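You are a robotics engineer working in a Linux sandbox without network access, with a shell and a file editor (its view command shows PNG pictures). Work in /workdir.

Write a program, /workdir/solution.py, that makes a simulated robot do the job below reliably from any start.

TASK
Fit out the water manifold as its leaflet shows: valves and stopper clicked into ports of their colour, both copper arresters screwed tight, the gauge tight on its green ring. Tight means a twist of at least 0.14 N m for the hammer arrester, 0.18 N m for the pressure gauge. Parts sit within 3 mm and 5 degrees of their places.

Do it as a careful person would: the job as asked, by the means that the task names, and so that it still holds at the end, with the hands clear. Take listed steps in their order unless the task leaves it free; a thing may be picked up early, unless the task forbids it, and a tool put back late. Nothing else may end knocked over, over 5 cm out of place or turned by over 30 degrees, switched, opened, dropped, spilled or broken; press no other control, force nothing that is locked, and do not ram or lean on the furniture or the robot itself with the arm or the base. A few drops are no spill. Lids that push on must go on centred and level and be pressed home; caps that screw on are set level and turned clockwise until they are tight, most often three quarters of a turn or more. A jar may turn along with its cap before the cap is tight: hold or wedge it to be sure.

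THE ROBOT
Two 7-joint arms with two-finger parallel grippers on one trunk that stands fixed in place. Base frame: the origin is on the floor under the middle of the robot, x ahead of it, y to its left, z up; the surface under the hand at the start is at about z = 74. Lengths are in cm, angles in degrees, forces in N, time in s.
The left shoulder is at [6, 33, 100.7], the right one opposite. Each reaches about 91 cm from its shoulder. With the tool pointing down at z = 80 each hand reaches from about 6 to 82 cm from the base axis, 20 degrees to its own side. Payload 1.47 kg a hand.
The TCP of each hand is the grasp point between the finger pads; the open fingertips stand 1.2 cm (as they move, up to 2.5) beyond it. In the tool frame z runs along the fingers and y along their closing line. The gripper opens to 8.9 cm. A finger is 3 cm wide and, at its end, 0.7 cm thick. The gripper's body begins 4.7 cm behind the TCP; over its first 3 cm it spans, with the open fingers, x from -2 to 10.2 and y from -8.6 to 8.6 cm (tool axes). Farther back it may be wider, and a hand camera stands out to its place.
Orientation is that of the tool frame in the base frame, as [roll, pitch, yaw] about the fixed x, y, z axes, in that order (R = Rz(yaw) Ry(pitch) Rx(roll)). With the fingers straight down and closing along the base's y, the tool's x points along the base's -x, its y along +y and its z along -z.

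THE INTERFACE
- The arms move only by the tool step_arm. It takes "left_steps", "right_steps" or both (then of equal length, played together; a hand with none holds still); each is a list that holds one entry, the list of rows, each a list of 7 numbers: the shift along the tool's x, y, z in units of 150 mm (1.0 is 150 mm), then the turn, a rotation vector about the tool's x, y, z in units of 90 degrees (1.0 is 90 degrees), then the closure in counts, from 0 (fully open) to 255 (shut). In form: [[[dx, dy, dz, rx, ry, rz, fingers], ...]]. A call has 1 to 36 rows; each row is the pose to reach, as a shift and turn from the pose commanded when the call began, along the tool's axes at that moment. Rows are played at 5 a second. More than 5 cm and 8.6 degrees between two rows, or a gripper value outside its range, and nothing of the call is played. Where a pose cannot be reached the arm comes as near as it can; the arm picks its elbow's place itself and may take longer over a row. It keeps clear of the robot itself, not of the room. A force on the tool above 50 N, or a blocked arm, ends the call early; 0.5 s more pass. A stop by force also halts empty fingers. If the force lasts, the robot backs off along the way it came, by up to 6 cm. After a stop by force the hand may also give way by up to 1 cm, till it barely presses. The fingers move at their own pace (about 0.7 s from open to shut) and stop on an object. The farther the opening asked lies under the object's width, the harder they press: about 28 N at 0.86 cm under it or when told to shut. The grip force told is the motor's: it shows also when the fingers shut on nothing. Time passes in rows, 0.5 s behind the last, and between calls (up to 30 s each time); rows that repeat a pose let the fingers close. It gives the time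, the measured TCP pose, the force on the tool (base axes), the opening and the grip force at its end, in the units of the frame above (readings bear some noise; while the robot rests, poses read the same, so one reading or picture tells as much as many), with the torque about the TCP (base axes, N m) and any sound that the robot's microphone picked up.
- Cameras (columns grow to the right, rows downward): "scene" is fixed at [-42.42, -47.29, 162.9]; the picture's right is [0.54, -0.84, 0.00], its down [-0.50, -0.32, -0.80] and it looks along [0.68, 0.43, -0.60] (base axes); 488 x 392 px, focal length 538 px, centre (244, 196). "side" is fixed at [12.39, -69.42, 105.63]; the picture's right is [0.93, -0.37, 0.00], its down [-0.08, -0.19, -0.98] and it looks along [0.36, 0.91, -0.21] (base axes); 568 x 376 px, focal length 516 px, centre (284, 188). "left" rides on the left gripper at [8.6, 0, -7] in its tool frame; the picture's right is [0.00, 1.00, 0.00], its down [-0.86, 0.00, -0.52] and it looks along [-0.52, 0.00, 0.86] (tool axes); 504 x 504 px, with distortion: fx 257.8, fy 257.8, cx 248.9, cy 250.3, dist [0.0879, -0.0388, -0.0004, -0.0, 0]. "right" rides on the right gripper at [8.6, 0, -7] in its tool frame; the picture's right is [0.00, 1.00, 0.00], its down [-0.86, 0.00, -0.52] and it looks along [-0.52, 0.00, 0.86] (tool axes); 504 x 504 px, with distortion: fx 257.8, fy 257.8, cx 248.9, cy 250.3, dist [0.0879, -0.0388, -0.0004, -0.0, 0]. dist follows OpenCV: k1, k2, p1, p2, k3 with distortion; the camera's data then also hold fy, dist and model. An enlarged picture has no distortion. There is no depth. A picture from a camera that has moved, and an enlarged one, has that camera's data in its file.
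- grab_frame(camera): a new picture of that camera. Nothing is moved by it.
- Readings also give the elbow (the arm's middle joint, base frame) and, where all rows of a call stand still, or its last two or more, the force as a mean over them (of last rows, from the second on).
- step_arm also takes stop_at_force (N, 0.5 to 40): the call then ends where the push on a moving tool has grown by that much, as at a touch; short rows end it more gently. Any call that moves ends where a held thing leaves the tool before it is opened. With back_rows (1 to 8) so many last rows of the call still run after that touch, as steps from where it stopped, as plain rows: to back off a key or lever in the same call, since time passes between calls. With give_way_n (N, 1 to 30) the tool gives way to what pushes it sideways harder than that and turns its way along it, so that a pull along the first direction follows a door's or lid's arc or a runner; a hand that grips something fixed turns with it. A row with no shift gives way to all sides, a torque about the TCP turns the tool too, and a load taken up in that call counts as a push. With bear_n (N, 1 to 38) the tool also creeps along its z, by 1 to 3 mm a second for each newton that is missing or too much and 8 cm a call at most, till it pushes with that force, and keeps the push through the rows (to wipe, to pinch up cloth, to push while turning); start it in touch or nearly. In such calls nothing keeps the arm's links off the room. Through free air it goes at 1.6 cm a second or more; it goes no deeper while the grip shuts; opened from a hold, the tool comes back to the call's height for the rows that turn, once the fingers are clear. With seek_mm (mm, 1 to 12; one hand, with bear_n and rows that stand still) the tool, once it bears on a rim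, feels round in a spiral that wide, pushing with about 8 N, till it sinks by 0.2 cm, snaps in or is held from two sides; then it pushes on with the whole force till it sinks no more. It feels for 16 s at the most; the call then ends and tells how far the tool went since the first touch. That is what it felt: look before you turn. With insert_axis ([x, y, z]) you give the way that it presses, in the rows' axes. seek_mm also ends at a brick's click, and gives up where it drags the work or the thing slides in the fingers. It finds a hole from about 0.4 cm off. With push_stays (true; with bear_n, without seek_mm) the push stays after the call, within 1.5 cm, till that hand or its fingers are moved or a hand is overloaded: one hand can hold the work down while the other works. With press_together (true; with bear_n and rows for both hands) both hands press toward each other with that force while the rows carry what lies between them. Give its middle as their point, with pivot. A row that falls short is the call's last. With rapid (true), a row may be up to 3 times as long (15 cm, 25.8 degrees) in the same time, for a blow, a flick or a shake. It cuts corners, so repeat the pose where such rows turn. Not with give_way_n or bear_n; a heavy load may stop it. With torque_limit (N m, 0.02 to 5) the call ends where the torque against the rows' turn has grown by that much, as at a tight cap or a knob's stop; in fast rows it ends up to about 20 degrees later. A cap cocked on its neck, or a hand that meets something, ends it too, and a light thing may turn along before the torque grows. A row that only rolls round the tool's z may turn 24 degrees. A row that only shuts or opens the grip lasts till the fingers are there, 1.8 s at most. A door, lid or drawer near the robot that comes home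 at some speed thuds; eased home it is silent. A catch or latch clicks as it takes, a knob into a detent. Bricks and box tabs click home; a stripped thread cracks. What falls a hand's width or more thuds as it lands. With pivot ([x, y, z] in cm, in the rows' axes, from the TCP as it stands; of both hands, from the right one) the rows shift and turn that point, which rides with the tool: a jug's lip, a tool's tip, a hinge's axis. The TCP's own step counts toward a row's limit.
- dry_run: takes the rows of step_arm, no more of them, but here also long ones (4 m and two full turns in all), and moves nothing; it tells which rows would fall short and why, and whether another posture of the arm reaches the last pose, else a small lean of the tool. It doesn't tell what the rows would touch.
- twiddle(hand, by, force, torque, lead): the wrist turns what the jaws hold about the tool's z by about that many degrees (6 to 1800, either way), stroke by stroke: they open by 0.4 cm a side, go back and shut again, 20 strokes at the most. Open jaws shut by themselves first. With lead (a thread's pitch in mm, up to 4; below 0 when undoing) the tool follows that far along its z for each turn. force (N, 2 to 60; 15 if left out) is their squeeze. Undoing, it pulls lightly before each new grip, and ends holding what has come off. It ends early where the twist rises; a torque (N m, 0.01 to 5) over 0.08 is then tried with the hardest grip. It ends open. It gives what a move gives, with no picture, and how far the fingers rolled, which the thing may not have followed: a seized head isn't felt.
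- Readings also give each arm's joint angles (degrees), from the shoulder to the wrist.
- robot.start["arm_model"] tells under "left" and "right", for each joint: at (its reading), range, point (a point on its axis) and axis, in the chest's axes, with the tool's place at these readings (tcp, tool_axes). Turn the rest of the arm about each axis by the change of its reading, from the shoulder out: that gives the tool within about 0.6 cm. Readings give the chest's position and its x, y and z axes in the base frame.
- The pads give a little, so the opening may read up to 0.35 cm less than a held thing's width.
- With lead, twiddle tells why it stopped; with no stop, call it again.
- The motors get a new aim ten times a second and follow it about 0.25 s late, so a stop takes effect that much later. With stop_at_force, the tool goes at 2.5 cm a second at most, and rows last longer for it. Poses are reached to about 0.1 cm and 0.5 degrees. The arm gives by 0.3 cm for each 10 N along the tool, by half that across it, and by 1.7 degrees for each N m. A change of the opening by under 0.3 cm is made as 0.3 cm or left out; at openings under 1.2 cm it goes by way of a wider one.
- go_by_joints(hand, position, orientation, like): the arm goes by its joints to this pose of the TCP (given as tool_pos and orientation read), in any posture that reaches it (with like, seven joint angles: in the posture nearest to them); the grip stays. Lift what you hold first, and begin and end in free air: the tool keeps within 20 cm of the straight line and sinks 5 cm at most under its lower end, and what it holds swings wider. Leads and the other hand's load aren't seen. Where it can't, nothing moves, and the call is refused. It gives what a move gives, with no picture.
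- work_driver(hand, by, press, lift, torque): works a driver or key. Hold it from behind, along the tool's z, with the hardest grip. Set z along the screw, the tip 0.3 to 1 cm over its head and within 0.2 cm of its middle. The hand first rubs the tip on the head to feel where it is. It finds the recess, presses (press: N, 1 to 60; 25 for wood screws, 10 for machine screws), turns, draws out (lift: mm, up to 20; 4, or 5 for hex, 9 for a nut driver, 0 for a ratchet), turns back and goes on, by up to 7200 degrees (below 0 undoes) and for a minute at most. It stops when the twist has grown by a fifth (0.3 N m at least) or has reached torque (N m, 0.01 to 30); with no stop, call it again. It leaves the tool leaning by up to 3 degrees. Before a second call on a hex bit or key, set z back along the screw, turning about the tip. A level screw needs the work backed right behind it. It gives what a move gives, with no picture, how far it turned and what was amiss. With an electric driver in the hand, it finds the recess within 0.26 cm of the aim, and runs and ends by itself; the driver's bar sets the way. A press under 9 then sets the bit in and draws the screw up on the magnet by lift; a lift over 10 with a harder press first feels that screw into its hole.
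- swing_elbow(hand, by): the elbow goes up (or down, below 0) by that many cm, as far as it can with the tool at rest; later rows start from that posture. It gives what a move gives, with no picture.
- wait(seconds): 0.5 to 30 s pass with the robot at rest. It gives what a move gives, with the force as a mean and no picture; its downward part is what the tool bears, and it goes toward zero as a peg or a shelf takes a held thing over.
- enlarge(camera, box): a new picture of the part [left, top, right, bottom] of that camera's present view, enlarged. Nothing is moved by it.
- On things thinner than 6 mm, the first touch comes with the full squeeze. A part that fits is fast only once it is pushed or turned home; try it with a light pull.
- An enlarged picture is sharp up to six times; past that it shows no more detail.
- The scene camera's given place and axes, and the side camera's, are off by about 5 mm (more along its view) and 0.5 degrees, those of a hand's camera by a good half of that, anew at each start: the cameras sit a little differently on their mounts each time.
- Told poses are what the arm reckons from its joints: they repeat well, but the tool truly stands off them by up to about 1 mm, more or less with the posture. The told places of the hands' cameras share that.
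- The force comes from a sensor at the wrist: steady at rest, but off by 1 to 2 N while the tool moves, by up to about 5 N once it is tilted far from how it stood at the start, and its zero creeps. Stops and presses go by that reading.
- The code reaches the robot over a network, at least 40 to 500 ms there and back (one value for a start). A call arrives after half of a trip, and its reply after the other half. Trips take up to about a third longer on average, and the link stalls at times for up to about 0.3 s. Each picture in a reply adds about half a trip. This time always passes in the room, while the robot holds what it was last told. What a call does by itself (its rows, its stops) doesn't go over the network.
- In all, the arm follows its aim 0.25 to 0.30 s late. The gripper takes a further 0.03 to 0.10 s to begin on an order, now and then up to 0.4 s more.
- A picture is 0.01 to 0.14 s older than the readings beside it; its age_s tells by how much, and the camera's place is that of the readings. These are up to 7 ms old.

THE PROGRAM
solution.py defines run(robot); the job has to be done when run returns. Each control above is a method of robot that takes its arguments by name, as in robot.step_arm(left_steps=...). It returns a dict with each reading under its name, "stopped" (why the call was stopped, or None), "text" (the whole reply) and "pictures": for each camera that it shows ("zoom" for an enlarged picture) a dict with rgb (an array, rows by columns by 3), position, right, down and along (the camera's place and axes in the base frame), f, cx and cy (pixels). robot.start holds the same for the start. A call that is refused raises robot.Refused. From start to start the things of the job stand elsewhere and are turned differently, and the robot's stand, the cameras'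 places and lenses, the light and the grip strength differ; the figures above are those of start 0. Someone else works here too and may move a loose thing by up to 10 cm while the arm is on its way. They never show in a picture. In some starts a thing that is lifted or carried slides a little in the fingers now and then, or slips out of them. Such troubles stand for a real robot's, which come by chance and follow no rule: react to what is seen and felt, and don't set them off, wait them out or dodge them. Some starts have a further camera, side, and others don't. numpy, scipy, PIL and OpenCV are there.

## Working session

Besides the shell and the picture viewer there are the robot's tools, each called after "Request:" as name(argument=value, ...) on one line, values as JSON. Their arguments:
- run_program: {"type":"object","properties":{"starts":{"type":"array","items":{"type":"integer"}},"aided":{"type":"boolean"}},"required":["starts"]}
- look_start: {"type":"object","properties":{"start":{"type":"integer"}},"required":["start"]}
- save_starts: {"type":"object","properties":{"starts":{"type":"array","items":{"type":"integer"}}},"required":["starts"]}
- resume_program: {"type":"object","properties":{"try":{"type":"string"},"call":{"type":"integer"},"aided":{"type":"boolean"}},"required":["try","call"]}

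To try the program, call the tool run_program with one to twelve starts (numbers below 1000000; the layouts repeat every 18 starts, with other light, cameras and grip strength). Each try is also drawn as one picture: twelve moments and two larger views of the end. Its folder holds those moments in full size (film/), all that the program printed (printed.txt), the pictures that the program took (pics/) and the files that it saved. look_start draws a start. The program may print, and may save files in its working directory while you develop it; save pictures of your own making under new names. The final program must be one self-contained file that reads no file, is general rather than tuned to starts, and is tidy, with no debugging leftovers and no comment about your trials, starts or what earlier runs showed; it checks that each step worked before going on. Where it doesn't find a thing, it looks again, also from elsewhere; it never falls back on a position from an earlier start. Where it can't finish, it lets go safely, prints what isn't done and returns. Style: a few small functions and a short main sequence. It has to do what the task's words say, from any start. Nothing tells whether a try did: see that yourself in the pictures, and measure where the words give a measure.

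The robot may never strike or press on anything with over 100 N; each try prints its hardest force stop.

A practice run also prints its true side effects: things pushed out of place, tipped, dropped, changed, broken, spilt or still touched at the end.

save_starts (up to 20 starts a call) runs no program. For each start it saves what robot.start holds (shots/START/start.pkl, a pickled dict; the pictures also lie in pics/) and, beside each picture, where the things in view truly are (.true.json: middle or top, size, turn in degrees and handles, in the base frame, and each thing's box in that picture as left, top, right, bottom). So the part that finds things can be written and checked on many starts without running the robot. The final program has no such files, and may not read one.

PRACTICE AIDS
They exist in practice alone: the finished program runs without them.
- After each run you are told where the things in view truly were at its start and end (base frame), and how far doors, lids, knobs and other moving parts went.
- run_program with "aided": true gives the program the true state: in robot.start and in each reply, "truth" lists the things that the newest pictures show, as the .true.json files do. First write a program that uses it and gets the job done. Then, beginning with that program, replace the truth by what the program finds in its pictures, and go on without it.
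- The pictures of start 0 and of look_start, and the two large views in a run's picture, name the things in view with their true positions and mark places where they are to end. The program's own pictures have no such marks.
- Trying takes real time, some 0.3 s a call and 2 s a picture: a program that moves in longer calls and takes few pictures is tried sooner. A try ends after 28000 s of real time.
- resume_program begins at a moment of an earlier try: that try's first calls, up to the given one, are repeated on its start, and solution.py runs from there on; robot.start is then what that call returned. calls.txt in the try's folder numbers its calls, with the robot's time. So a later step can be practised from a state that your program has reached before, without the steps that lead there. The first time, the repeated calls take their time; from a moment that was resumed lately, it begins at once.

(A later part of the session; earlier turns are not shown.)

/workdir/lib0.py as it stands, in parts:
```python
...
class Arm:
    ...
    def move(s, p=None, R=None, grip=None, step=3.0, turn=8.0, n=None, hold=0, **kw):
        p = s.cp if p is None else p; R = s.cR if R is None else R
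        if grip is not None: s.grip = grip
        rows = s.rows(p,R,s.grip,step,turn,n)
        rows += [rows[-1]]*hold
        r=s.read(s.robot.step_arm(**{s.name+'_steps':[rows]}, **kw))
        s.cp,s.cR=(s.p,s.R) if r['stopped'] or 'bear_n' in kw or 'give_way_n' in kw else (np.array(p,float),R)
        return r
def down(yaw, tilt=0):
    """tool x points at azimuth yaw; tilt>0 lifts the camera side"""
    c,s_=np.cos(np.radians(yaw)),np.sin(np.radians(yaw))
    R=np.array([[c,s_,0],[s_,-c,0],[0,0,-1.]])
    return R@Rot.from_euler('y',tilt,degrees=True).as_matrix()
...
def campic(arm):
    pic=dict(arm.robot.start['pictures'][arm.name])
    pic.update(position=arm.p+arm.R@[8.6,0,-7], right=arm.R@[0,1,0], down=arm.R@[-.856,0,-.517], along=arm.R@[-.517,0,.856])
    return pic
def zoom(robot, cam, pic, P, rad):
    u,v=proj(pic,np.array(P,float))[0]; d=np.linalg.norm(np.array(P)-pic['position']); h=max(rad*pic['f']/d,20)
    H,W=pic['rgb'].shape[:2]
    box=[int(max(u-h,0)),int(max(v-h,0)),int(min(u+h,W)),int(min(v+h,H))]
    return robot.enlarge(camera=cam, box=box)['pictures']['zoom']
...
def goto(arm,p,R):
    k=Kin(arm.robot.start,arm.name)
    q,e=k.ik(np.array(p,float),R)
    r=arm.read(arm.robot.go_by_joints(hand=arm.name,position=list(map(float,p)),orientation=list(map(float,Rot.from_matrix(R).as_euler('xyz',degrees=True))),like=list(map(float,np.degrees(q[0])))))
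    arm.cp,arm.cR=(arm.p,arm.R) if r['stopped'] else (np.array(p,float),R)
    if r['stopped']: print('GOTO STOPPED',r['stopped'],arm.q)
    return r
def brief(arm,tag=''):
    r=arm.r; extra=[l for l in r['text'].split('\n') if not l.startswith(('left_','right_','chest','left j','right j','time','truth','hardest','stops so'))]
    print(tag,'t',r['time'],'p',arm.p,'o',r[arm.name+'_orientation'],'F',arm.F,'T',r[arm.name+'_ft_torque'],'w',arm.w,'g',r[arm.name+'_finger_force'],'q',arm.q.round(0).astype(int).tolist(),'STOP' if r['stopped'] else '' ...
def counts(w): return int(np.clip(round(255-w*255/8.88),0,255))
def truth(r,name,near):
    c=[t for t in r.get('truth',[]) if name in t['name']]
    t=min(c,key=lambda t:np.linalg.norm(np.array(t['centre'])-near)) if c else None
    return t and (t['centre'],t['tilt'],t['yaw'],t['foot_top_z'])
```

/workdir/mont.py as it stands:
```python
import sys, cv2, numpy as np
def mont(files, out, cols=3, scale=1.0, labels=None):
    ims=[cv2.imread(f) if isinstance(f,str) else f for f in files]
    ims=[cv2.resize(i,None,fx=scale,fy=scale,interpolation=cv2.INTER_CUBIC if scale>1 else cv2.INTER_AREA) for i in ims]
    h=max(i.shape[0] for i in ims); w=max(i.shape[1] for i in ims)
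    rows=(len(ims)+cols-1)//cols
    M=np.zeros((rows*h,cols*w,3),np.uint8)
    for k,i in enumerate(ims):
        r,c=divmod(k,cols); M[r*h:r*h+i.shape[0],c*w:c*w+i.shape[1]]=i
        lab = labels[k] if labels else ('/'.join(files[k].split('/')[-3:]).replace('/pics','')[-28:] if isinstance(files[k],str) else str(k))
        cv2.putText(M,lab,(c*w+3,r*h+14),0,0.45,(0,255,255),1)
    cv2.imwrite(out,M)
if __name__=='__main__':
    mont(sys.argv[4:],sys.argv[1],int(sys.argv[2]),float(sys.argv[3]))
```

Request:
run_program(starts=[0], aided=true)

```text
start 0: the program ran to its end; ended at 200 s after 61 calls; force stops 0; side effects: none; picture: runs/009_start0/film.png
truly, at the start (base frame, cm): sealing ring middle [30.8, -13.1, 74.4], turned 144.0 degrees; valve cartridge middle [40.9, 19.7, 75.4], turned -76.0 degrees; valve cartridge middle [44.1, -2.5, 77.1], turned -22.0 degrees; valve cartridge middle [38.8, -16.1, 75.3], turned 87.0 degrees; blanking stopper middle [48.5, 41.6, 75.2], turned 160.0 degrees; valve cartridge middle [36.5, 42.7, 75.3], turned 47.0 degrees; valve cartridge middle [23.8, 24.1, 75.4], turned 159.0 degrees; valve cartridge middle [27.1, 1.6, 75.4], turned -24.0 degrees; valve cartridge middle [40.7, 14.4, 75.3], turned 157.0 degrees; hammer arrester middle [43.1, -9.8, 75.3], turned -137.0 degrees; hammer arrester middle [53.2, 36.2, 75.3], turned -84.0 degrees; pressure gauge middle [35.1, 0.8, 76.2], turned -156.0 degrees; key tin middle [55.0, -34.0, 74.8], turned -87.0 degrees; green mailer left inner wall middle [40.0, -34.1, 74.1], turned to 0.0 degrees (shut 90.0, open 0.0); green mailer left wall top middle [40.0, -37.5, 74.1], turned to 0.0 degrees (shut 90.0, open 0.0); green mailer left back ear middle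 [48.9, -41.9, 74.1], turned to 0.0 degrees (shut 90.0, open 0.0)
truly, at the end (base frame, cm): sealing ring middle [47.6, -3.7, 79.0], turned 54.0 degrees; valve cartridge middle [40.9, 19.7, 75.4], turned -76.0 degrees; valve cartridge middle [44.1, -2.5, 77.1], turned -22.0 degrees; valve cartridge middle [38.8, -16.1, 75.3], turned 87.0 degrees; blanking stopper middle [48.5, 41.6, 75.2], turned 160.0 degrees; valve cartridge middle [30.3, 45.5, 75.3], turned -20.0 degrees; valve cartridge middle [23.8, 24.1, 75.4], turned 159.0 degrees; valve cartridge middle [27.1, 1.6, 75.4], turned -24.0 degrees; valve cartridge middle [40.7, 14.4, 75.3], turned 157.0 degrees; hammer arrester middle [43.1, -9.8, 75.3], turned -137.0 degrees; hammer arrester middle [33.1, 46.4, 76.1], turned 12.0 degrees; pressure gauge middle [47.6, -3.8, 81.6], turned 116.0 degrees; leaflet middle [78.0, 2.6, 87.3], turned -101.0 degrees; valve block middle [33.3, 18.5, 75.0], turned -90.0 degrees; green mailer left inner wall middle [40.0, -34.1, 74.1], turned to 0.0 degrees (shut 90.0, open 0.0); green mailer left wall top middle [40.0, -37.5, 74.1], turned to 0.0 degrees (shut 90.0, open 0.0)
truly, parts that move: green mailer left inner wall turns from 90 (shut) to 0 (open) degrees: 0 at the start, 0 to 0 on the way, 0 at the end; green mailer left wall top turns from 90 (shut) to 0 (open) degrees: 0 at the start, 0 to 0 on the way, 0 at the end; green mailer left back ear turns from 90 (shut) to 0 (open) degrees: 0 at the start, 0 to 0 on the way, 0 at the end; green mailer left front ear turns from 90 (shut) to 0 (open) degrees: -0 at the start, -0 to -0 on the way, -0 at the end; green mailer left outer wall turns from 90 (shut) to 0 (open) degrees: -0 at the start, -0 to -0 on the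 way, -0 at the end
.8, 81.8], 0, 116.0, [79.6, 84.0])
twiddle t 148.4 p [47.59 -3.77 84.34] o [179.2, -1.0, -30.2] F [-0.6 -0.8  0.5] T [0.11, -0.09, 0.01] w 6.45 g 0.1 q [60, 18, -26, 117, 9, 47, 59]  ['fingers rolled: 360.0', 'strokes: 4']
   TRUTH ([47.6, -3.8, 81.6], 0, 116.0, [79.4, 83.8])
down t 164.2 p [51.26 35.98 76.83] o [179.9, -44.8, 5.0] F [0.1 0.5 0.9] T [-0.03, 0.11, -0.05] w 4.23 g 0.0 q [-5, 29, 2, 158, 3, -51, -1]  []
up t 167.7 p [51.22 36.06 96.82] o [-180.0, -45.0, 5.0] F [-0.1  0.7  0.8] T [-0.04, 0.06, -0.07] w 0.0 g 20.6 q [-7, -21, 6, 160, 8, -4, -4] STOP ['heard: thud', 'stopped in row 7 (left hand): the held thing left the tool; the commanded pose is now the measured one']
over t 173.3 p [53.34  2.8  86.66] o [179.8, 45.1, 129.6] F [1.3 0.1 1.7] T [0.14, 0.24, -0.1] w 0.0 g 20.8 q [35, 14, 0, 126, 110, 11, 59]  []
   TRUTH ([43.1, -9.8, 75.3], 91, -137.0, [73.9, 76.7])
seek t 180.0 p [52.9   3.25 81.78] o [179.6, 45.3, 129.6] F [0.5 0.1 1.6] T [0.19, 0.23, -0.08] w 0.0 g 20.8 q [37, 20, -4, 125, 125, 15, 43] STOP ['the left tool went since the first touch: [-0.47, 0.44, -0.64]', 'stopped in row 5 (left hand): it sank and bears again, or is held from two sides; the commanded pose is now the measured one']
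   TRUTH ([43.1, -9.8, 75.3], 91, -137.0, [73.9, 76.7])
open t 181.6 p [53.02  3.22 81.89] o [179.6, 45.5, 129.6] F [ 1.3 -0.1  1.2] T [0.13, 0.21, -0.09] w 3.99 g 0.1 q [37, 20, -4, 125, 125, 15, 43]  []
   TRUTH ([43.1, -9.8, 75.3], 91, -137.0, [73.9, 76.7])
around t 192.5 p [54.33  1.6  86.69] o [179.9, -0.1, 0.2] F [0.3 0.3 0.1] T [-0.04, 0.04, 0.0] w 3.99 g 0.0 q [32, 26, 2, 99, -1, 55, 34]  []
twiddle t 195.0 p [54.32  1.6  86.68] o [179.9, -0.1, 0.2] F [ 0.2  0.3 -0.1] T [-0.05, 0.03, 0.01] w 0.0 g 23.1 q [32, 26, 2, 99, -1, 55, 34] STOP ['fingers rolled: 0.0', 'strokes: 0', 'stopped: the jaws are shut, and hold nothing']
   TRUTH ([43.1, -9.8, 75.3], 91, -137.0, [73.9, 76.7])
twiddle t 197.5 p [54.32  1.6  86.68] o [179.9, -0.1, 0.2] F [ 0.2  0.4 -0.2] T [-0.05, 0.02, 0.0] w 0.0 g 22.7 q [32, 26, 2, 99, -1, 55, 34] STOP ['fingers rolled: 0.0', 'strokes: 0', 'stopped: the jaws are shut, and hold nothing']
   TRUTH ([43.1, -9.8, 75.3], 91, -137.0, [73.9, 76.7])
twiddle t 199.9 p [54.32  1.6  86.68] o [179.9, -0.1, 0.2] F [0.2 0.4 0.1] T [-0.07, 0.02, 0.0] w 0.0 g 22.9 q [32, 26, 2, 99, -1, 55, 34] STOP ['fingers rolled: 0.0', 'strokes: 0', 'stopped: the jaws are shut, and hold nothing']
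   TRUTH ([43.1, -9.8, 75.3], 91, -137.0, [73.9, 76.7])
```

```bash
cd /workdir; D=$(ls -d runs/* | tail -1); head -c -2400 $D/printed.txt | cut -c1-400; python3 mont.py tmp/a.png 5 .65 $(ls $D/pics/*.png | grep -v 000_)
```

```text
close t 13.9 p [ 30.82 -13.1   76.63] o [180.0, -0.1, 90.2] F [-0.2 -0.2  0.2] T [0.03, -0.03, 0.0] w 2.67 g 27.8 q [38, -2, 1, 160, 0, 22, -52]  []
   TRUTH ([47.7, -3.4, 80.8], 0, 54.0, [80.4, 81.2])
seek t 28.2 p [47.62 -3.78 81.22] o [179.8, 0.1, 0.0] F [-0.4  0.   1.1] T [-0.05, -0.02, 0.01] w 2.67 g 27.6 q [34, 20, 1, 119, -1, 42, 36] STOP ['the right tool went since the first touch: [-0.2, -0.35, -1.5]', 'stopped in row 5 (right hand): it sank and bears again, or is held from two sides; the commanded pose is now the measured one']
   TRUTH ([47.6, -3.7, 79.0], 0, 54.0, [78.6, 79.4])
   TRUTH ([47.6, -3.7, 79.0], 0, 54.0, [78.6, 79.4])
close t 39.9 p [35.09  0.8  78.7 ] o [-179.9, -0.2, 59.8] F [-0.4 -0.1  0.5] T [0.02, -0.06, 0.0] w 4.32 g 27.3 q [39, 14, 10, 134, -4, 33, -8]  []
   TRUTH ([47.7, -3.6, 82.7], 0, 115.0, [80.5, 84.9])
seek t 58.3 p [47.7  -3.89 84.64] o [-180.0, -0.6, -30.1] F [-0.6 -0.4  1. ] T [0.0, -0.09, -0.01] w 4.32 g 28.2 q [34, 16, 1, 118, -1, 46, 66] STOP ['the right tool went since the first touch: [-0.1, -0.25, -0.19]', 'stopped in row 5 (right hand): it sank and bears again, or is held from two sides; the commanded pose is now the measured one']
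   TRUTH ([47.6, -3.8, 82.1], 0, 116.0, [79.9, 84.3])
twiddle t 87.5 p [47.62 -3.82 84.53] o [179.1, -1.0, -30.2] F [-0.9  0.   0.5] T [0.01, -0.15, 0.01] w 6.45 g 0.1 q [60, 18, -26, 117, 9, 47, 59]  ['fingers rolled: 360.0', 'strokes: 4']
   TRUTH ([47.6, -3.8, 81.9], 0, 116.0, [79.7, 84.1])
twiddle t 117.9 p [47.6  -3.8  84.42] o [179.4, -0.9, -30.3] F [-0.5 -0.3  0.4] T [0.05, -0.07, 0.01] w 6.45 g 0.1 q [60, 18, -26, 118, 9, 47, 59]  ['fingers rolled: 360.0', 'strokes: 4']
   TRUTH ([47.6, -3.8, 81.8], 0, 116.0, [79.6, 84.0])
twiddle t 148.4 p [47.59 -3.77 84.34] o [179.2, -1.0, -30.2] F [-
```

View /workdir/tmp/a.png

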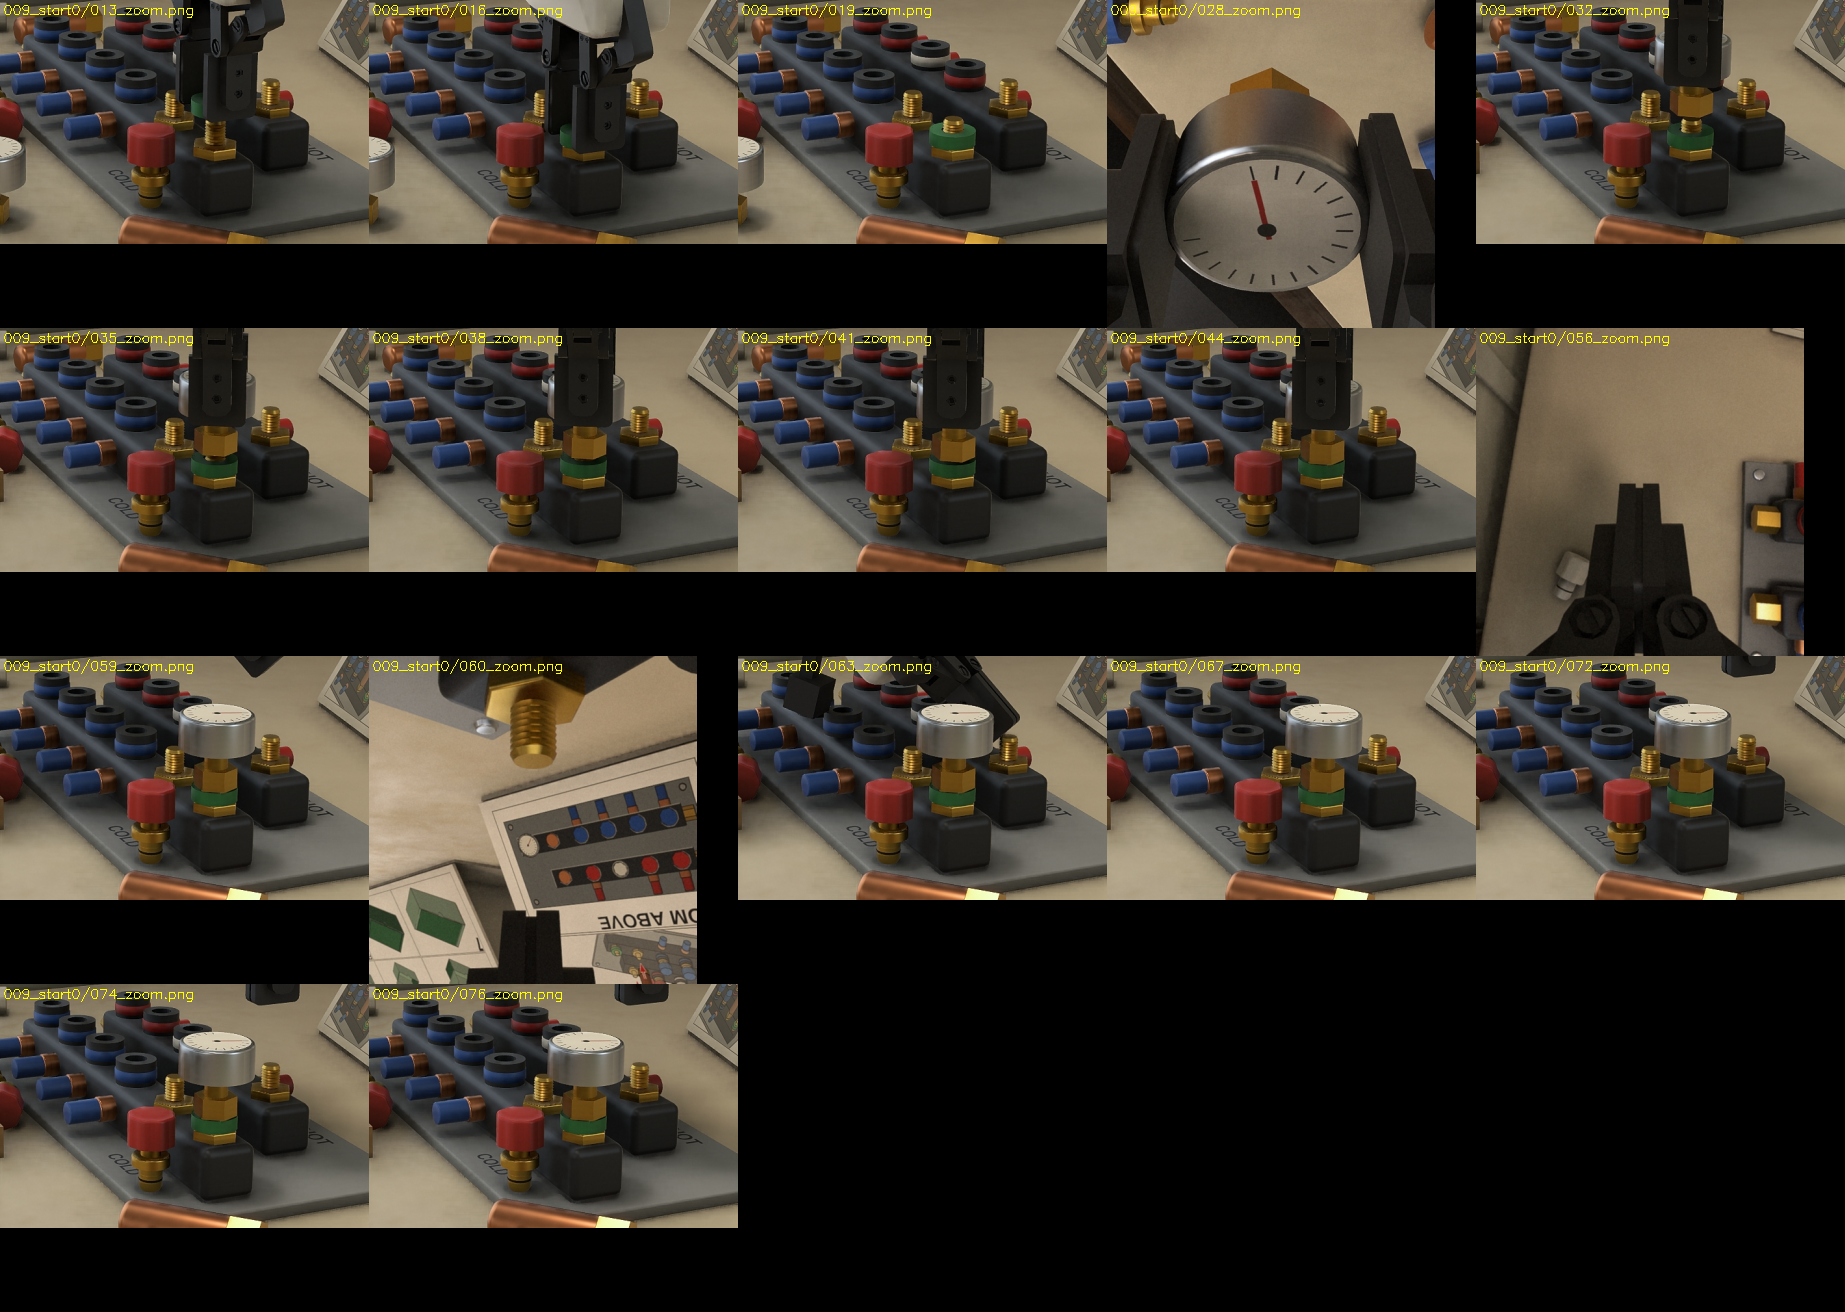

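```bash
cd /workdir; sed -n 33,47p runs/009_start0/calls.txt | tr '\n' ';'; cat > e1.py <<'EOF'
def run(robot):
    A=Arm(robot,'left'); A.grip=counts(4.2); kt=np.array([-.7,0,1.5])
    def see():
        z=zoom(robot,'left',campic(A),A.p+A.R@(kt+[1,0,1]),6)
        r=robot.grab_frame(camera='left'); print('   TRUTH',truth(r,'arrester',A.p))
    brief(A,'start'); see()
    A.move(grip=255); brief(A,'close'); see()
    for k in (.5,1,3,10):
        A.move(A.cp+[0,0,k]); brief(A,'up'); see()
EOF
cat lib0.py e1.py > solution.py
```

```text
33 148.6 s enlarge;34 149.8 s step_arm;35 151.7 s step_arm;36 155.7 s go_by_joints;37 156.9 s step_arm;38 160.0 s go_by_joints;39 161.9 s step_arm;40 164.2 s step_arm;41 165.6 s step_arm;42 167.7 s step_arm;43 167.8 s enlarge;44 171.2 s go_by_joints;45 173.3 s step_arm;46 173.5 s enlarge;47 173.8 s enlarge;
```

Request:
resume_program(try="009_start0", call=40, aided=true)

```text
start 0: the program crashed; ended at 164 s after 0 calls; force stops 0; side effects: none; picture: runs/010_start0/film.png
truly, at the start (base frame, cm): sealing ring middle [30.8, -13.1, 74.4], turned 144.0 degrees; valve cartridge middle [40.9, 19.7, 75.4], turned -76.0 degrees; valve cartridge middle [44.1, -2.5, 77.1], turned -22.0 degrees; valve cartridge middle [38.8, -16.1, 75.3], turned 87.0 degrees; blanking stopper middle [48.5, 41.6, 75.2], turned 160.0 degrees; valve cartridge middle [36.5, 42.7, 75.3], turned 47.0 degrees; valve cartridge middle [23.8, 24.1, 75.4], turned 159.0 degrees; valve cartridge middle [27.1, 1.6, 75.4], turned -24.0 degrees; valve cartridge middle [40.7, 14.4, 75.3], turned 157.0 degrees; hammer arrester middle [43.1, -9.8, 75.3], turned -137.0 degrees; hammer arrester middle [53.2, 36.2, 75.3], turned -84.0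 degrees; pressure gauge middle [35.1, 0.8, 76.2], turned -156.0 degrees; key tin middle [55.0, -34.0, 74.8], turned -87.0 degrees; green mailer left inner wall middle [40.0, -34.1, 74.1], turned to 0.0 degrees (shut 90.0, open 0.0); green mailer left wall top middle [40.0, -37.5, 74.1], turned to 0.0 degrees (shut 90.0, open 0.0); green mailer left back ear middle [48.9, -41.9, 74.1], turned to 0.0 degrees (shut 90.0, open 0.0)
truly, at the end (base frame, cm): sealing ring middle [47.6, -3.7, 79.0], turned 54.0 degrees; valve cartridge middle [40.9, 19.7, 75.4], turned -76.0 degrees; valve cartridge middle [44.1, -2.5, 77.1], turned -22.0 degrees; valve cartridge middle [38.8, -16.1, 75.3], turned 87.0 degrees; blanking stopper middle [48.5, 41.6, 75.2], turned 160.0 degrees; valve cartridge middle [36.5, 42.7, 75.3], turned 47.0 degrees; valve cartridge middle [23.8, 24.1, 75.4], turned 159.0 degrees; valve cartridge middle [27.1, 1.6, 75.4], turned -24.0 degrees; valve cartridge middle [40.7, 14.4, 75.3], turned 157.0 degrees; hammer arrester middle [43.1, -9.8, 75.3], turned -137.0 degrees; hammer arrester middle [53.2, 36.2, 75.3], turned -84.0 degrees; pressure gauge middle [47.6, -3.8, 81.6], turned 116.0 degrees; valve block middle [33.3, 18.5, 75.0], turned -90.0 degrees; green mailer left inner wall middle [40.0, -34.1, 74.1], turned to 0.0 degrees (shut 90.0, open 0.0); green mailer left wall top middle [40.0, -37.5, 74.1], turned to 0.0 degrees (shut 90.0, open 0.0); green mailer left outer wall middle [40.0, -41.0, 74.1], turned to -0.0 degrees (shut 90.0, open 0.0)
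truly, parts that move: green mailer left inner wall turns from 90 (shut) to 0 (open) degrees: 0 at the start, 0 to 0 on the way, 0 at the end; green mailer left wall top turns from 90 (shut) to 0 (open) degrees: 0 at the start, 0 to 0 on the way, 0 at the end; green mailer left back ear turns from 90 (shut) to 0 (open) degrees: 0 at the start, 0 to 0 on the way, 0 at the end; green mailer left front ear turns from 90 (shut) to 0 (open) degrees: -0 at the start, -0 to -0 on the way, -0 at the end; green mailer left outer wall turns from 90 (shut) to 0 (open) degrees: -0 at the start, -0 to -0 on the way, -0 at the end
start t 164.2 p [51.26 35.98 76.83] o [179.9, -44.8, 5.0] F [0.1 0.5 0.9] T [-0.03, 0.11, -0.05] w 4.23 g 0.0 q [-5, 29, 2, 158, 3, -51, -1]  []
Traceback (most recent call last):
  File "solution.py", line 102, in run
    brief(A,'start'); see()
                      ~~~^^
  File "solution.py", line 100, in see
    z=zoom(robot,'left',campic(A),A.p+A.R@(kt+[1,0,1]),6)
                        ~~~~~~^^^
  File "solution.py", line 40, in campic
    pic=dict(arm.robot.start['pictures'][arm.name])
             ~~~~~~~~~~~~~~~~~~~~~~~~~~~^^^^^^^^^^
KeyError: 'left'
```

```bash
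cd /workdir; D=$(ls -d runs/* | tail -1); python3 mont.py tmp/a.png 6 .6 $(ls $D/pics/*zoom.png | tail -6)
```

```text
ls: cannot access 'runs/010_start0/pics/*zoom.png': No such file or directory
Traceback (most recent call last):
  File "/workdir/mont.py", line 14, in <module>
    mont(sys.argv[4:],sys.argv[1],int(sys.argv[2]),float(sys.argv[3]))
    ~~~~^^^^^^^^^^^^^^^^^^^^^^^^^^^^^^^^^^^^^^^^^^^^^^^^^^^^^^^^^^^^^^
  File "/workdir/mont.py", line 5, in mont
    h=max(i.shape[0] for i in ims); w=max(i.shape[1] for i in ims)
ValueError: max() iterable argument is empty
```

View /workdir/tmp/a.png

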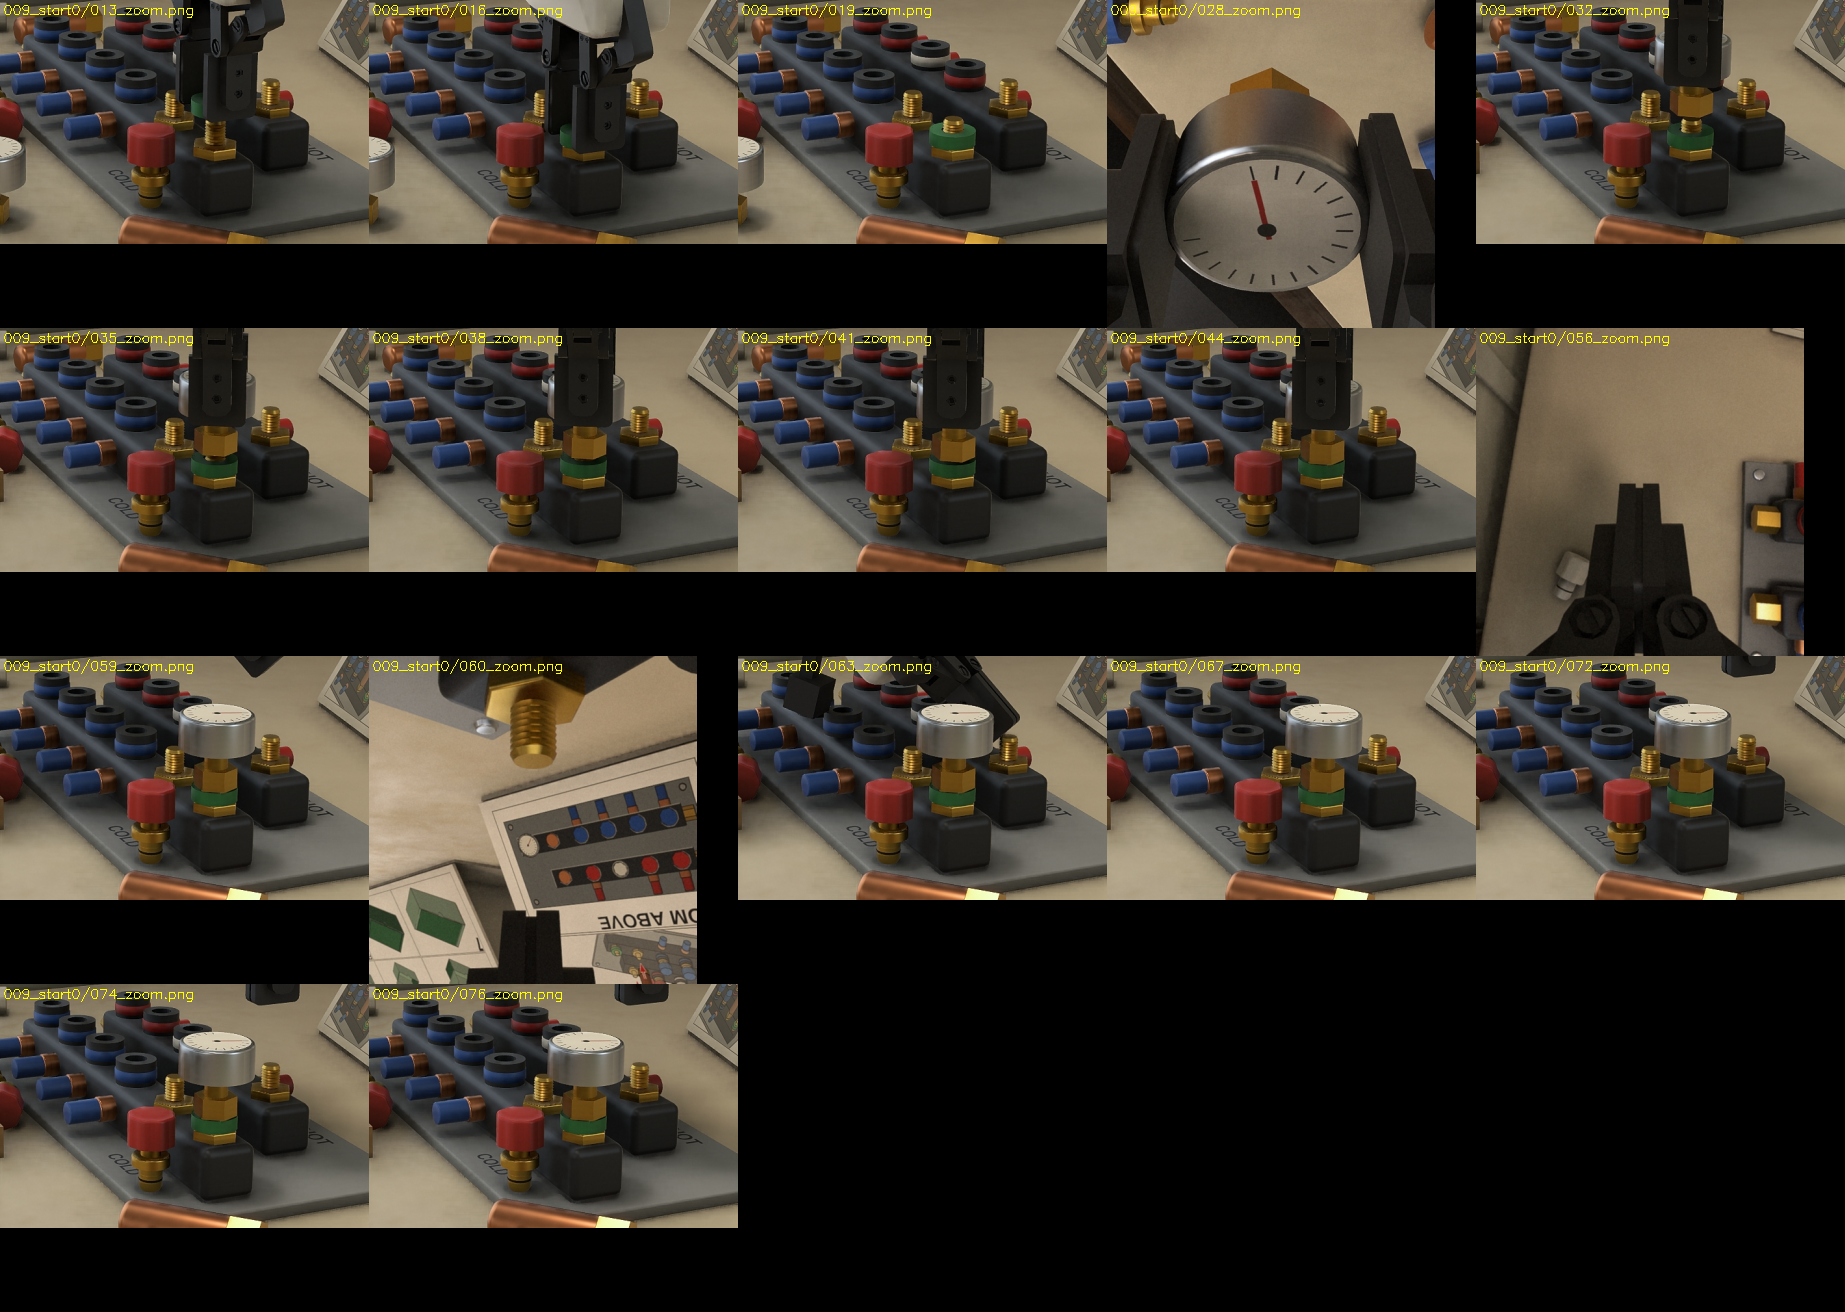

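```bash
cd /workdir; rm tmp/a.png; sed -i "s/    pic=dict(arm.robot.start\['pictures'\]\[arm.name\])/    pic=dict(f=257.8,cx=248.9,cy=250.3,dist=[0.0879,-0.0388,-0.0004,0,0],rgb=np.zeros((504,504,3)))/" lib0.py; cat lib0.py e1.py > solution.py
```

```text
(no output)
```

Request:
resume_program(try="009_start0", call=40, aided=true)

```text
start 0: the program ran to its end; ended at 174 s after 17 calls; force stops 0; side effects: mf arrester2 is still touched; picture: runs/011_start0/film.png
truly, at the start (base frame, cm): sealing ring middle [30.8, -13.1, 74.4], turned 144.0 degrees; valve cartridge middle [40.9, 19.7, 75.4], turned -76.0 degrees; valve cartridge middle [44.1, -2.5, 77.1], turned -22.0 degrees; valve cartridge middle [38.8, -16.1, 75.3], turned 87.0 degrees; blanking stopper middle [48.5, 41.6, 75.2], turned 160.0 degrees; valve cartridge middle [36.5, 42.7, 75.3], turned 47.0 degrees; valve cartridge middle [23.8, 24.1, 75.4], turned 159.0 degrees; valve cartridge middle [27.1, 1.6, 75.4], turned -24.0 degrees; valve cartridge middle [40.7, 14.4, 75.3], turned 157.0 degrees; hammer arrester middle [43.1, -9.8, 75.3], turned -137.0 degrees; hammer arrester middle [53.2, 36.2, 75.3], turned -84.0 degrees; pressure gauge middle [35.1, 0.8, 76.2], turned -156.0 degrees; key tin middle [55.0, -34.0, 74.8], turned -87.0 degrees; green mailer left inner wall middle [40.0, -34.1, 74.1], turned to 0.0 degrees (shut 90.0, open 0.0); green mailer left wall top middle [40.0, -37.5, 74.1], turned to 0.0 degrees (shut 90.0, open 0.0); green mailer left back ear middle [48.9, -41.9, 74.1], turned to 0.0 degrees (shut 90.0, open 0.0)
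truly, at the end (base frame, cm): sealing ring middle [47.6, -3.7, 79.0], turned 54.0 degrees; valve cartridge middle [40.9, 19.7, 75.4], turned -76.0 degrees; valve cartridge middle [44.1, -2.5, 77.1], turned -22.0 degrees; valve cartridge middle [38.8, -16.1, 75.3], turned 87.0 degrees; blanking stopper middle [48.5, 41.6, 75.2], turned 160.0 degrees; valve cartridge middle [36.5, 42.7, 75.3], turned 47.0 degrees; valve cartridge middle [23.8, 24.1, 75.4], turned 159.0 degrees; valve cartridge middle [27.1, 1.6, 75.4], turned -24.0 degrees; valve cartridge middle [40.7, 14.4, 75.3], turned 157.0 degrees; hammer arrester middle [43.1, -9.8, 75.3], turned -137.0 degrees; hammer arrester middle [53.1, 36.2, 89.8], turned -84.0 degrees; pressure gauge middle [47.6, -3.8, 81.6], turned 116.0 degrees; valve block middle [33.3, 18.5, 75.0], turned -90.0 degrees; green mailer left inner wall middle [40.0, -34.1, 74.1], turned to 0.0 degrees (shut 90.0, open 0.0); green mailer left wall top middle [40.0, -37.5, 74.1], turned to 0.0 degrees (shut 90.0, open 0.0); green mailer left outer wall middle [40.0, -41.0, 74.1], turned to -0.0 degrees (shut 90.0, open 0.0)
truly, parts that move: green mailer left inner wall turns from 90 (shut) to 0 (open) degrees: 0 at the start, 0 to 0 on the way, 0 at the end; green mailer left wall top turns from 90 (shut) to 0 (open) degrees: 0 at the start, 0 to 0 on the way, 0 at the end; green mailer left back ear turns from 90 (shut) to 0 (open) degrees: 0 at the start, 0 to 0 on the way, 0 at the end; green mailer left outer wall turns from 90 (shut) to 0 (open) degrees: -0 at the start, -0 to -0 on the way, -0 at the end
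start t 164.2 p [51.26 35.98 76.83] o [179.9, -44.8, 5.0] F [0.1 0.5 0.9] T [-0.03, 0.11, -0.05] w 4.23 g 0.0 q [-5, 29, 2, 158, 3, -51, -1]  []
   TRUTH ([53.2, 36.2, 75.3], 90, -84.0, [74.0, 76.6])
close t 166.1 p [51.26 36.   76.85] o [-180.0, -44.8, 5.1] F [0.1 0.7 1. ] T [0.01, 0.08, -0.02] w 2.52 g 27.9 q [-5, 29, 2, 158, 3, -51, -1]  []
   TRUTH ([53.2, 36.2, 75.3], 90, -84.0, [74.0, 76.6])
up t 167.6 p [51.21 35.98 77.32] o [179.9, -44.7, 5.0] F [ 0.2  0.7 -0.3] T [-0.05, 0.1, -0.07] w 2.52 g 27.4 q [-5, 27, 2, 158, 3, -50, -1]  []
   TRUTH ([53.2, 36.1, 75.8], 90, -84.0, [74.5, 77.1])
up t 169.2 p [51.18 36.02 78.38] o [179.9, -44.9, 5.1] F [ 0.   1.1 -0.4] T [-0.08, 0.08, -0.1] w 2.52 g 28.0 q [-5, 25, 2, 159, 3, -49, -1]  []
   TRUTH ([53.2, 36.2, 76.8], 90, -84.0, [75.5, 78.1])
up t 170.8 p [51.16 36.02 81.33] o [179.9, -44.9, 5.1] F [ 0.1  0.9 -0.5] T [-0.07, 0.08, -0.08] w 2.52 g 28.1 q [-5, 16, 2, 161, 3, -42, -1]  []
   TRUTH ([53.1, 36.2, 79.8], 90, -84.0, [78.4, 81.1])
up t 172.9 p [51.18 36.07 91.37] o [179.9, -44.9, 5.1] F [ 0.   0.7 -0.2] T [-0.05, 0.08, -0.06] w 2.52 g 28.5 q [-5, -10, 3, 163, 6, -18, -3]  []
   TRUTH ([53.1, 36.2, 89.8], 90, -84.0, [88.4, 91.1])
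```

```bash
cd /workdir; D=$(ls -d runs/* | tail -1); python3 mont.py tmp/a.png 6 .6 $(ls $D/pics/*zoom.png | tail -6)
```

```text
(no output)
```

View /workdir/tmp/a.png

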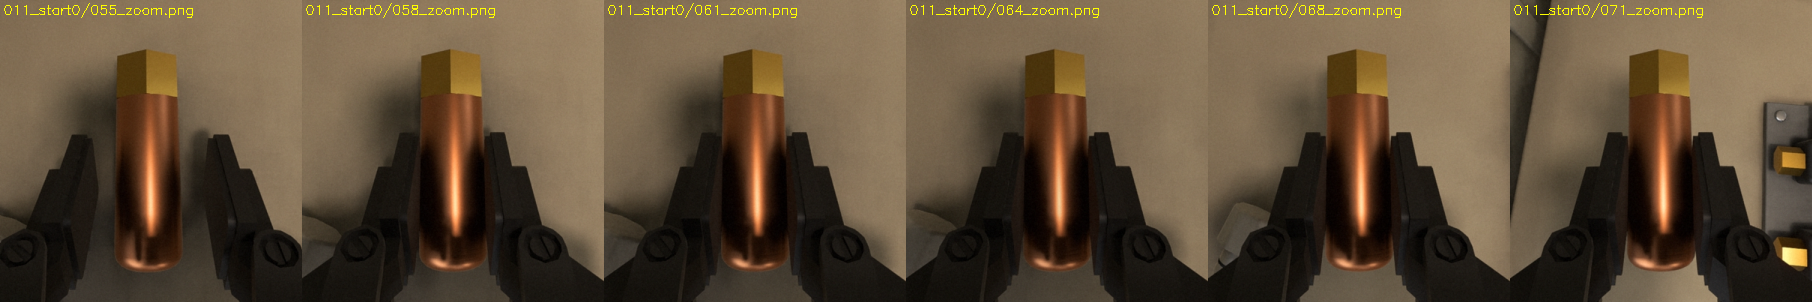

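```bash
cd /workdir; cat > e1.py <<'EOF'
def run(robot):
    A=Arm(robot,'left'); A.grip=counts(4.2); kt=np.array([-.7,0,1.5]); p=A.p.copy()
    def see():
        r=robot.grab_frame(camera='left'); t=truth(r,'arrester',A.p); print('   TRUTH',t, A.R.T@(np.array(t[0])-A.p))
    for k,(h,st) in enumerate(((20,3),(20,3),(20,1.5),(20,4.5),(20,3))):
        A.move(grip=255)
        A.move(p+[0,0,h],step=st); brief(A,'up'); see()
        if A.w<1: break
        A.move(p+[0,0,2],hold=2); A.move(p,step=1); A.move(grip=counts(4.2))
EOF
cat lib0.py e1.py > solution.py
```

```text
(no output)
```

Request:
resume_program(try="009_start0", call=40, aided=true)

```text
start 0: the program ran to its end; ended at 177 s after 9 calls; force stops 1, the hardest at 52 N; side effects: none; picture: runs/012_start0/film.png
truly, at the start (base frame, cm): sealing ring middle [30.8, -13.1, 74.4], turned 144.0 degrees; valve cartridge middle [40.9, 19.7, 75.4], turned -76.0 degrees; valve cartridge middle [44.1, -2.5, 77.1], turned -22.0 degrees; valve cartridge middle [38.8, -16.1, 75.3], turned 87.0 degrees; blanking stopper middle [48.5, 41.6, 75.2], turned 160.0 degrees; valve cartridge middle [36.5, 42.7, 75.3], turned 47.0 degrees; valve cartridge middle [23.8, 24.1, 75.4], turned 159.0 degrees; valve cartridge middle [27.1, 1.6, 75.4], turned -24.0 degrees; valve cartridge middle [40.7, 14.4, 75.3], turned 157.0 degrees; hammer arrester middle [43.1, -9.8, 75.3], turned -137.0 degrees; hammer arrester middle [53.2, 36.2, 75.3], turned -84.0 degrees; pressure gauge middle [35.1, 0.8, 76.2], turned -156.0 degrees; key tin middle [55.0, -34.0, 74.8], turned -87.0 degrees; green mailer left inner wall middle [40.0, -34.1, 74.1], turned to 0.0 degrees (shut 90.0, open 0.0); green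 mailer left wall top middle [40.0, -37.5, 74.1], turned to 0.0 degrees (shut 90.0, open 0.0); green mailer left back ear middle [48.9, -41.9, 74.1], turned to 0.0 degrees (shut 90.0, open 0.0)
truly, at the end (base frame, cm): sealing ring middle [47.6, -3.7, 79.0], turned 54.0 degrees; valve cartridge middle [40.9, 19.7, 75.4], turned -76.0 degrees; valve cartridge middle [44.1, -2.5, 77.1], turned -22.0 degrees; valve cartridge middle [38.8, -16.1, 75.3], turned 87.0 degrees; blanking stopper middle [48.5, 41.6, 75.2], turned 160.0 degrees; valve cartridge middle [36.5, 42.7, 75.3], turned 47.0 degrees; valve cartridge middle [23.8, 24.1, 75.4], turned 159.0 degrees; valve cartridge middle [27.1, 1.6, 75.4], turned -24.0 degrees; valve cartridge middle [40.7, 14.4, 75.3], turned 157.0 degrees; hammer arrester middle [43.1, -9.8, 75.3], turned -137.0 degrees; hammer arrester middle [52.5, 35.6, 75.3], turned -94.0 degrees; pressure gauge middle [47.6, -3.8, 81.6], turned 116.0 degrees; valve block middle [33.3, 18.5, 75.0], turned -90.0 degrees; green mailer left inner wall middle [40.0, -34.1, 74.1], turned to 0.0 degrees (shut 90.0, open 0.0); green mailer left wall top middle [40.0, -37.5, 74.1], turned to 0.0 degrees (shut 90.0, open 0.0); green mailer left outer wall middle [40.0, -41.0, 74.1], turned to -0.0 degrees (shut 90.0, open 0.0)
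truly, parts that move: green mailer left inner wall turns from 90 (shut) to 0 (open) degrees: 0 at the start, 0 to 0 on the way, 0 at the end; green mailer left wall top turns from 90 (shut) to 0 (open) degrees: 0 at the start, 0 to 0 on the way, 0 at the end; green mailer left back ear turns from 90 (shut) to 0 (open) degrees: 0 at the start, 0 to 0 on the way, 0 at the end; green mailer left outer wall turns from 90 (shut) to 0 (open) degrees: -0 at the start, -0 to -0 on the way, -0 at the end
up t 167.6 p [51.13 36.04 96.87] o [179.9, -44.9, 5.1] F [ 0.2  0.8 -0.2] T [-0.05, 0.11, -0.08] w 2.52 g 28.3 q [-8, -21, 6, 160, 8, -4, -4]  []
   TRUTH ([53.1, 36.2, 95.3], 90, -84.0, [94.0, 96.6]) [0.29176148 0.01137929 2.50721873]
up t 176.6 p [51.34 35.97 96.65] o [179.8, -47.6, 5.0] F [0.2 0.4 0.8] T [-0.01, 0.11, -0.04] w 0.0 g 22.2 q [-6, -20, 4, 162, 8, -10, -4]  []
   TRUTH ([52.5, 35.6, 75.3], 90, -94.0, [74.0, 76.6]) [-15.00855188   0.41654156  15.22743786]
```

```bash
cd /workdir; tail -9 runs/012_start0/calls.txt | tr '\n' ';'; cat > e1.py <<'EOF'
def run(robot):
    A=Arm(robot,'left'); A.grip=counts(4.2); kt=np.array([-.7,0,1.5]); p=A.p.copy()
    def see():
        r=robot.grab_frame(camera='left'); t=truth(r,'arrester',A.p); return t, (A.R.T@(np.array(t[0])-A.p)).round(2)
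    A.move(grip=255)
    for k in range(24):
        h=(2,20)[k%2] if k>7 else (2,6)[k%2]
        r=A.move(p+[0,0,h]); print(k,r['time'],h,A.w,r['left_finger_force'],r['stopped'],r.get('heard'),see() if k%4==3 or r['stopped'] else '')
        if r['stopped']: break
EOF
cat lib0.py e1.py > solution.py
```

```text
41 165.5 s step_arm;42 167.6 s step_arm;43 167.8 s grab_frame;44 170.2 s step_arm;45 171.7 s step_arm;46 173.4 s step_arm;47 174.7 s step_arm;48 176.6 s step_arm;49 176.8 s grab_frame;
```

Request:
resume_program(try="009_start0", call=40, aided=true)

```text
start 0: the program ran to its end; ended at 178 s after 14 calls; force stops 0; side effects: none; picture: runs/013_start0/film.png
truly, at the start (base frame, cm): sealing ring middle [30.8, -13.1, 74.4], turned 144.0 degrees; valve cartridge middle [40.9, 19.7, 75.4], turned -76.0 degrees; valve cartridge middle [44.1, -2.5, 77.1], turned -22.0 degrees; valve cartridge middle [38.8, -16.1, 75.3], turned 87.0 degrees; blanking stopper middle [48.5, 41.6, 75.2], turned 160.0 degrees; valve cartridge middle [36.5, 42.7, 75.3], turned 47.0 degrees; valve cartridge middle [23.8, 24.1, 75.4], turned 159.0 degrees; valve cartridge middle [27.1, 1.6, 75.4], turned -24.0 degrees; valve cartridge middle [40.7, 14.4, 75.3], turned 157.0 degrees; hammer arrester middle [43.1, -9.8, 75.3], turned -137.0 degrees; hammer arrester middle [53.2, 36.2, 75.3], turned -84.0 degrees; pressure gauge middle [35.1, 0.8, 76.2], turned -156.0 degrees; key tin middle [55.0, -34.0, 74.8], turned -87.0 degrees; green mailer left inner wall middle [40.0, -34.1, 74.1], turned to 0.0 degrees (shut 90.0, open 0.0); green mailer left wall top middle [40.0, -37.5, 74.1], turned to 0.0 degrees (shut 90.0, open 0.0); green mailer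 left back ear middle [48.9, -41.9, 74.1], turned to 0.0 degrees (shut 90.0, open 0.0)
truly, at the end (base frame, cm): sealing ring middle [47.6, -3.7, 79.0], turned 54.0 degrees; valve cartridge middle [40.9, 19.7, 75.4], turned -76.0 degrees; valve cartridge middle [44.1, -2.5, 77.1], turned -22.0 degrees; valve cartridge middle [38.8, -16.1, 75.3], turned 87.0 degrees; blanking stopper middle [48.5, 41.6, 75.2], turned 160.0 degrees; valve cartridge middle [36.5, 42.7, 75.3], turned 47.0 degrees; valve cartridge middle [23.8, 24.1, 75.4], turned 159.0 degrees; valve cartridge middle [27.1, 1.6, 75.4], turned -24.0 degrees; valve cartridge middle [40.7, 14.4, 75.3], turned 157.0 degrees; hammer arrester middle [43.1, -9.8, 75.3], turned -137.0 degrees; hammer arrester middle [54.0, 35.8, 75.3], turned -82.0 degrees; pressure gauge middle [47.6, -3.8, 81.6], turned 116.0 degrees; valve block middle [33.3, 18.5, 75.0], turned -90.0 degrees; green mailer left inner wall middle [40.0, -34.1, 74.1], turned to 0.0 degrees (shut 90.0, open 0.0); green mailer left wall top middle [40.0, -37.5, 74.1], turned to 0.0 degrees (shut 90.0, open 0.0); green mailer left outer wall middle [40.0, -41.0, 74.1], turned to -0.0 degrees (shut 90.0, open 0.0)
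truly, parts that move: green mailer left inner wall turns from 90 (shut) to 0 (open) degrees: 0 at the start, 0 to 0 on the way, 0 at the end; green mailer left wall top turns from 90 (shut) to 0 (open) degrees: 0 at the start, 0 to 0 on the way, 0 at the end; green mailer left back ear turns from 90 (shut) to 0 (open) degrees: 0 at the start, 0 to 0 on the way, 0 at the end; green mailer left outer wall turns from 90 (shut) to 0 (open) degrees: -0 at the start, -0 to -0 on the way, -0 at the end
0 166.4 2 2.52 28.3 None None 
1 167.5 6 2.52 27.9 None None 
2 168.6 2 2.52 27.6 None None 
3 169.7 6 2.52 28.2 None None (([53.1, 36.2, 81.3], 90, -84.0, [80.0, 82.6]), array([ 0.27, -0.03,  2.41]))
4 171.1 2 2.52 27.5 None None 
5 172.2 6 2.52 28.0 None None 
6 173.3 2 2.49 27.9 None None 
7 174.4 6 2.49 28.0 None None (([53.1, 36.2, 81.3], 90, -84.0, [80.0, 82.6]), array([ 0.28, -0.03,  2.51]))
8 175.8 2 2.49 27.9 None None 
9 177.4 20 0.0 20.8 stopped in row 4 (left hand): the held thing left the tool; the commanded pose is now the measured one None (([54.0, 35.8, 75.3], 90, -82.0, [74.0, 76.6]), array([-8.03,  0.41, 12.  ]))
```

```bash
cd /workdir; cat > e1.py <<'EOF'
def run(robot):
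    ts=[t for t in robot.start['truth'] if 'arrester' in t['name']]
    t=max(ts,key=lambda t:abs(t['centre'][1]-8)); c=np.array(t['centre'])
    A=Arm(robot,'left' if c[1]>8 else 'right')
    yaw=t['yaw']; out=[]
    for tilt,grip,off in ((0,255,0),(45,255,0),(45,counts(2.3),1.4),(45,255,1.4)):
        hd=(yaw+90+90)%180-90; a=np.array([np.cos(np.radians(hd)),np.sin(np.radians(hd)),0])
        R=down(hd,tilt); kt=np.array([-.7,0,1.5]) if tilt else np.array([0,0,1.4]); p=c-off*a-R@kt
        A.move(grip=counts(4.6)); goto(A,p+[0,0,12],R); A.move(p+[0,0,2],hold=2); A.move(p,step=1,stop_at_force=8); A.move(grip=grip)
        w=A.w; dz=A.p[2]-p[2]
        for k in range(16):
            r=A.move(p+[0,0,(12,2)[k%2]])
            if r['stopped'] or A.w<2.35: break
        else:
            A.move(p,step=1)
        A.move(grip=counts(4.6)); A.move(p+[0,0,12])
        r=robot.grab_frame(camera=A.name); c2,tl,yaw,_=truth(r,'arrester',c)
        out.append(f'tilt{tilt} grip{grip} off{off} w{w} dz{dz:.1f} moves{k} moved{np.linalg.norm(c2-c):.1f}'); c=np.array(c2)
    print(' | '.join(out))
EOF
cat lib0.py e1.py > solution.py
```

```text
(no output)
```

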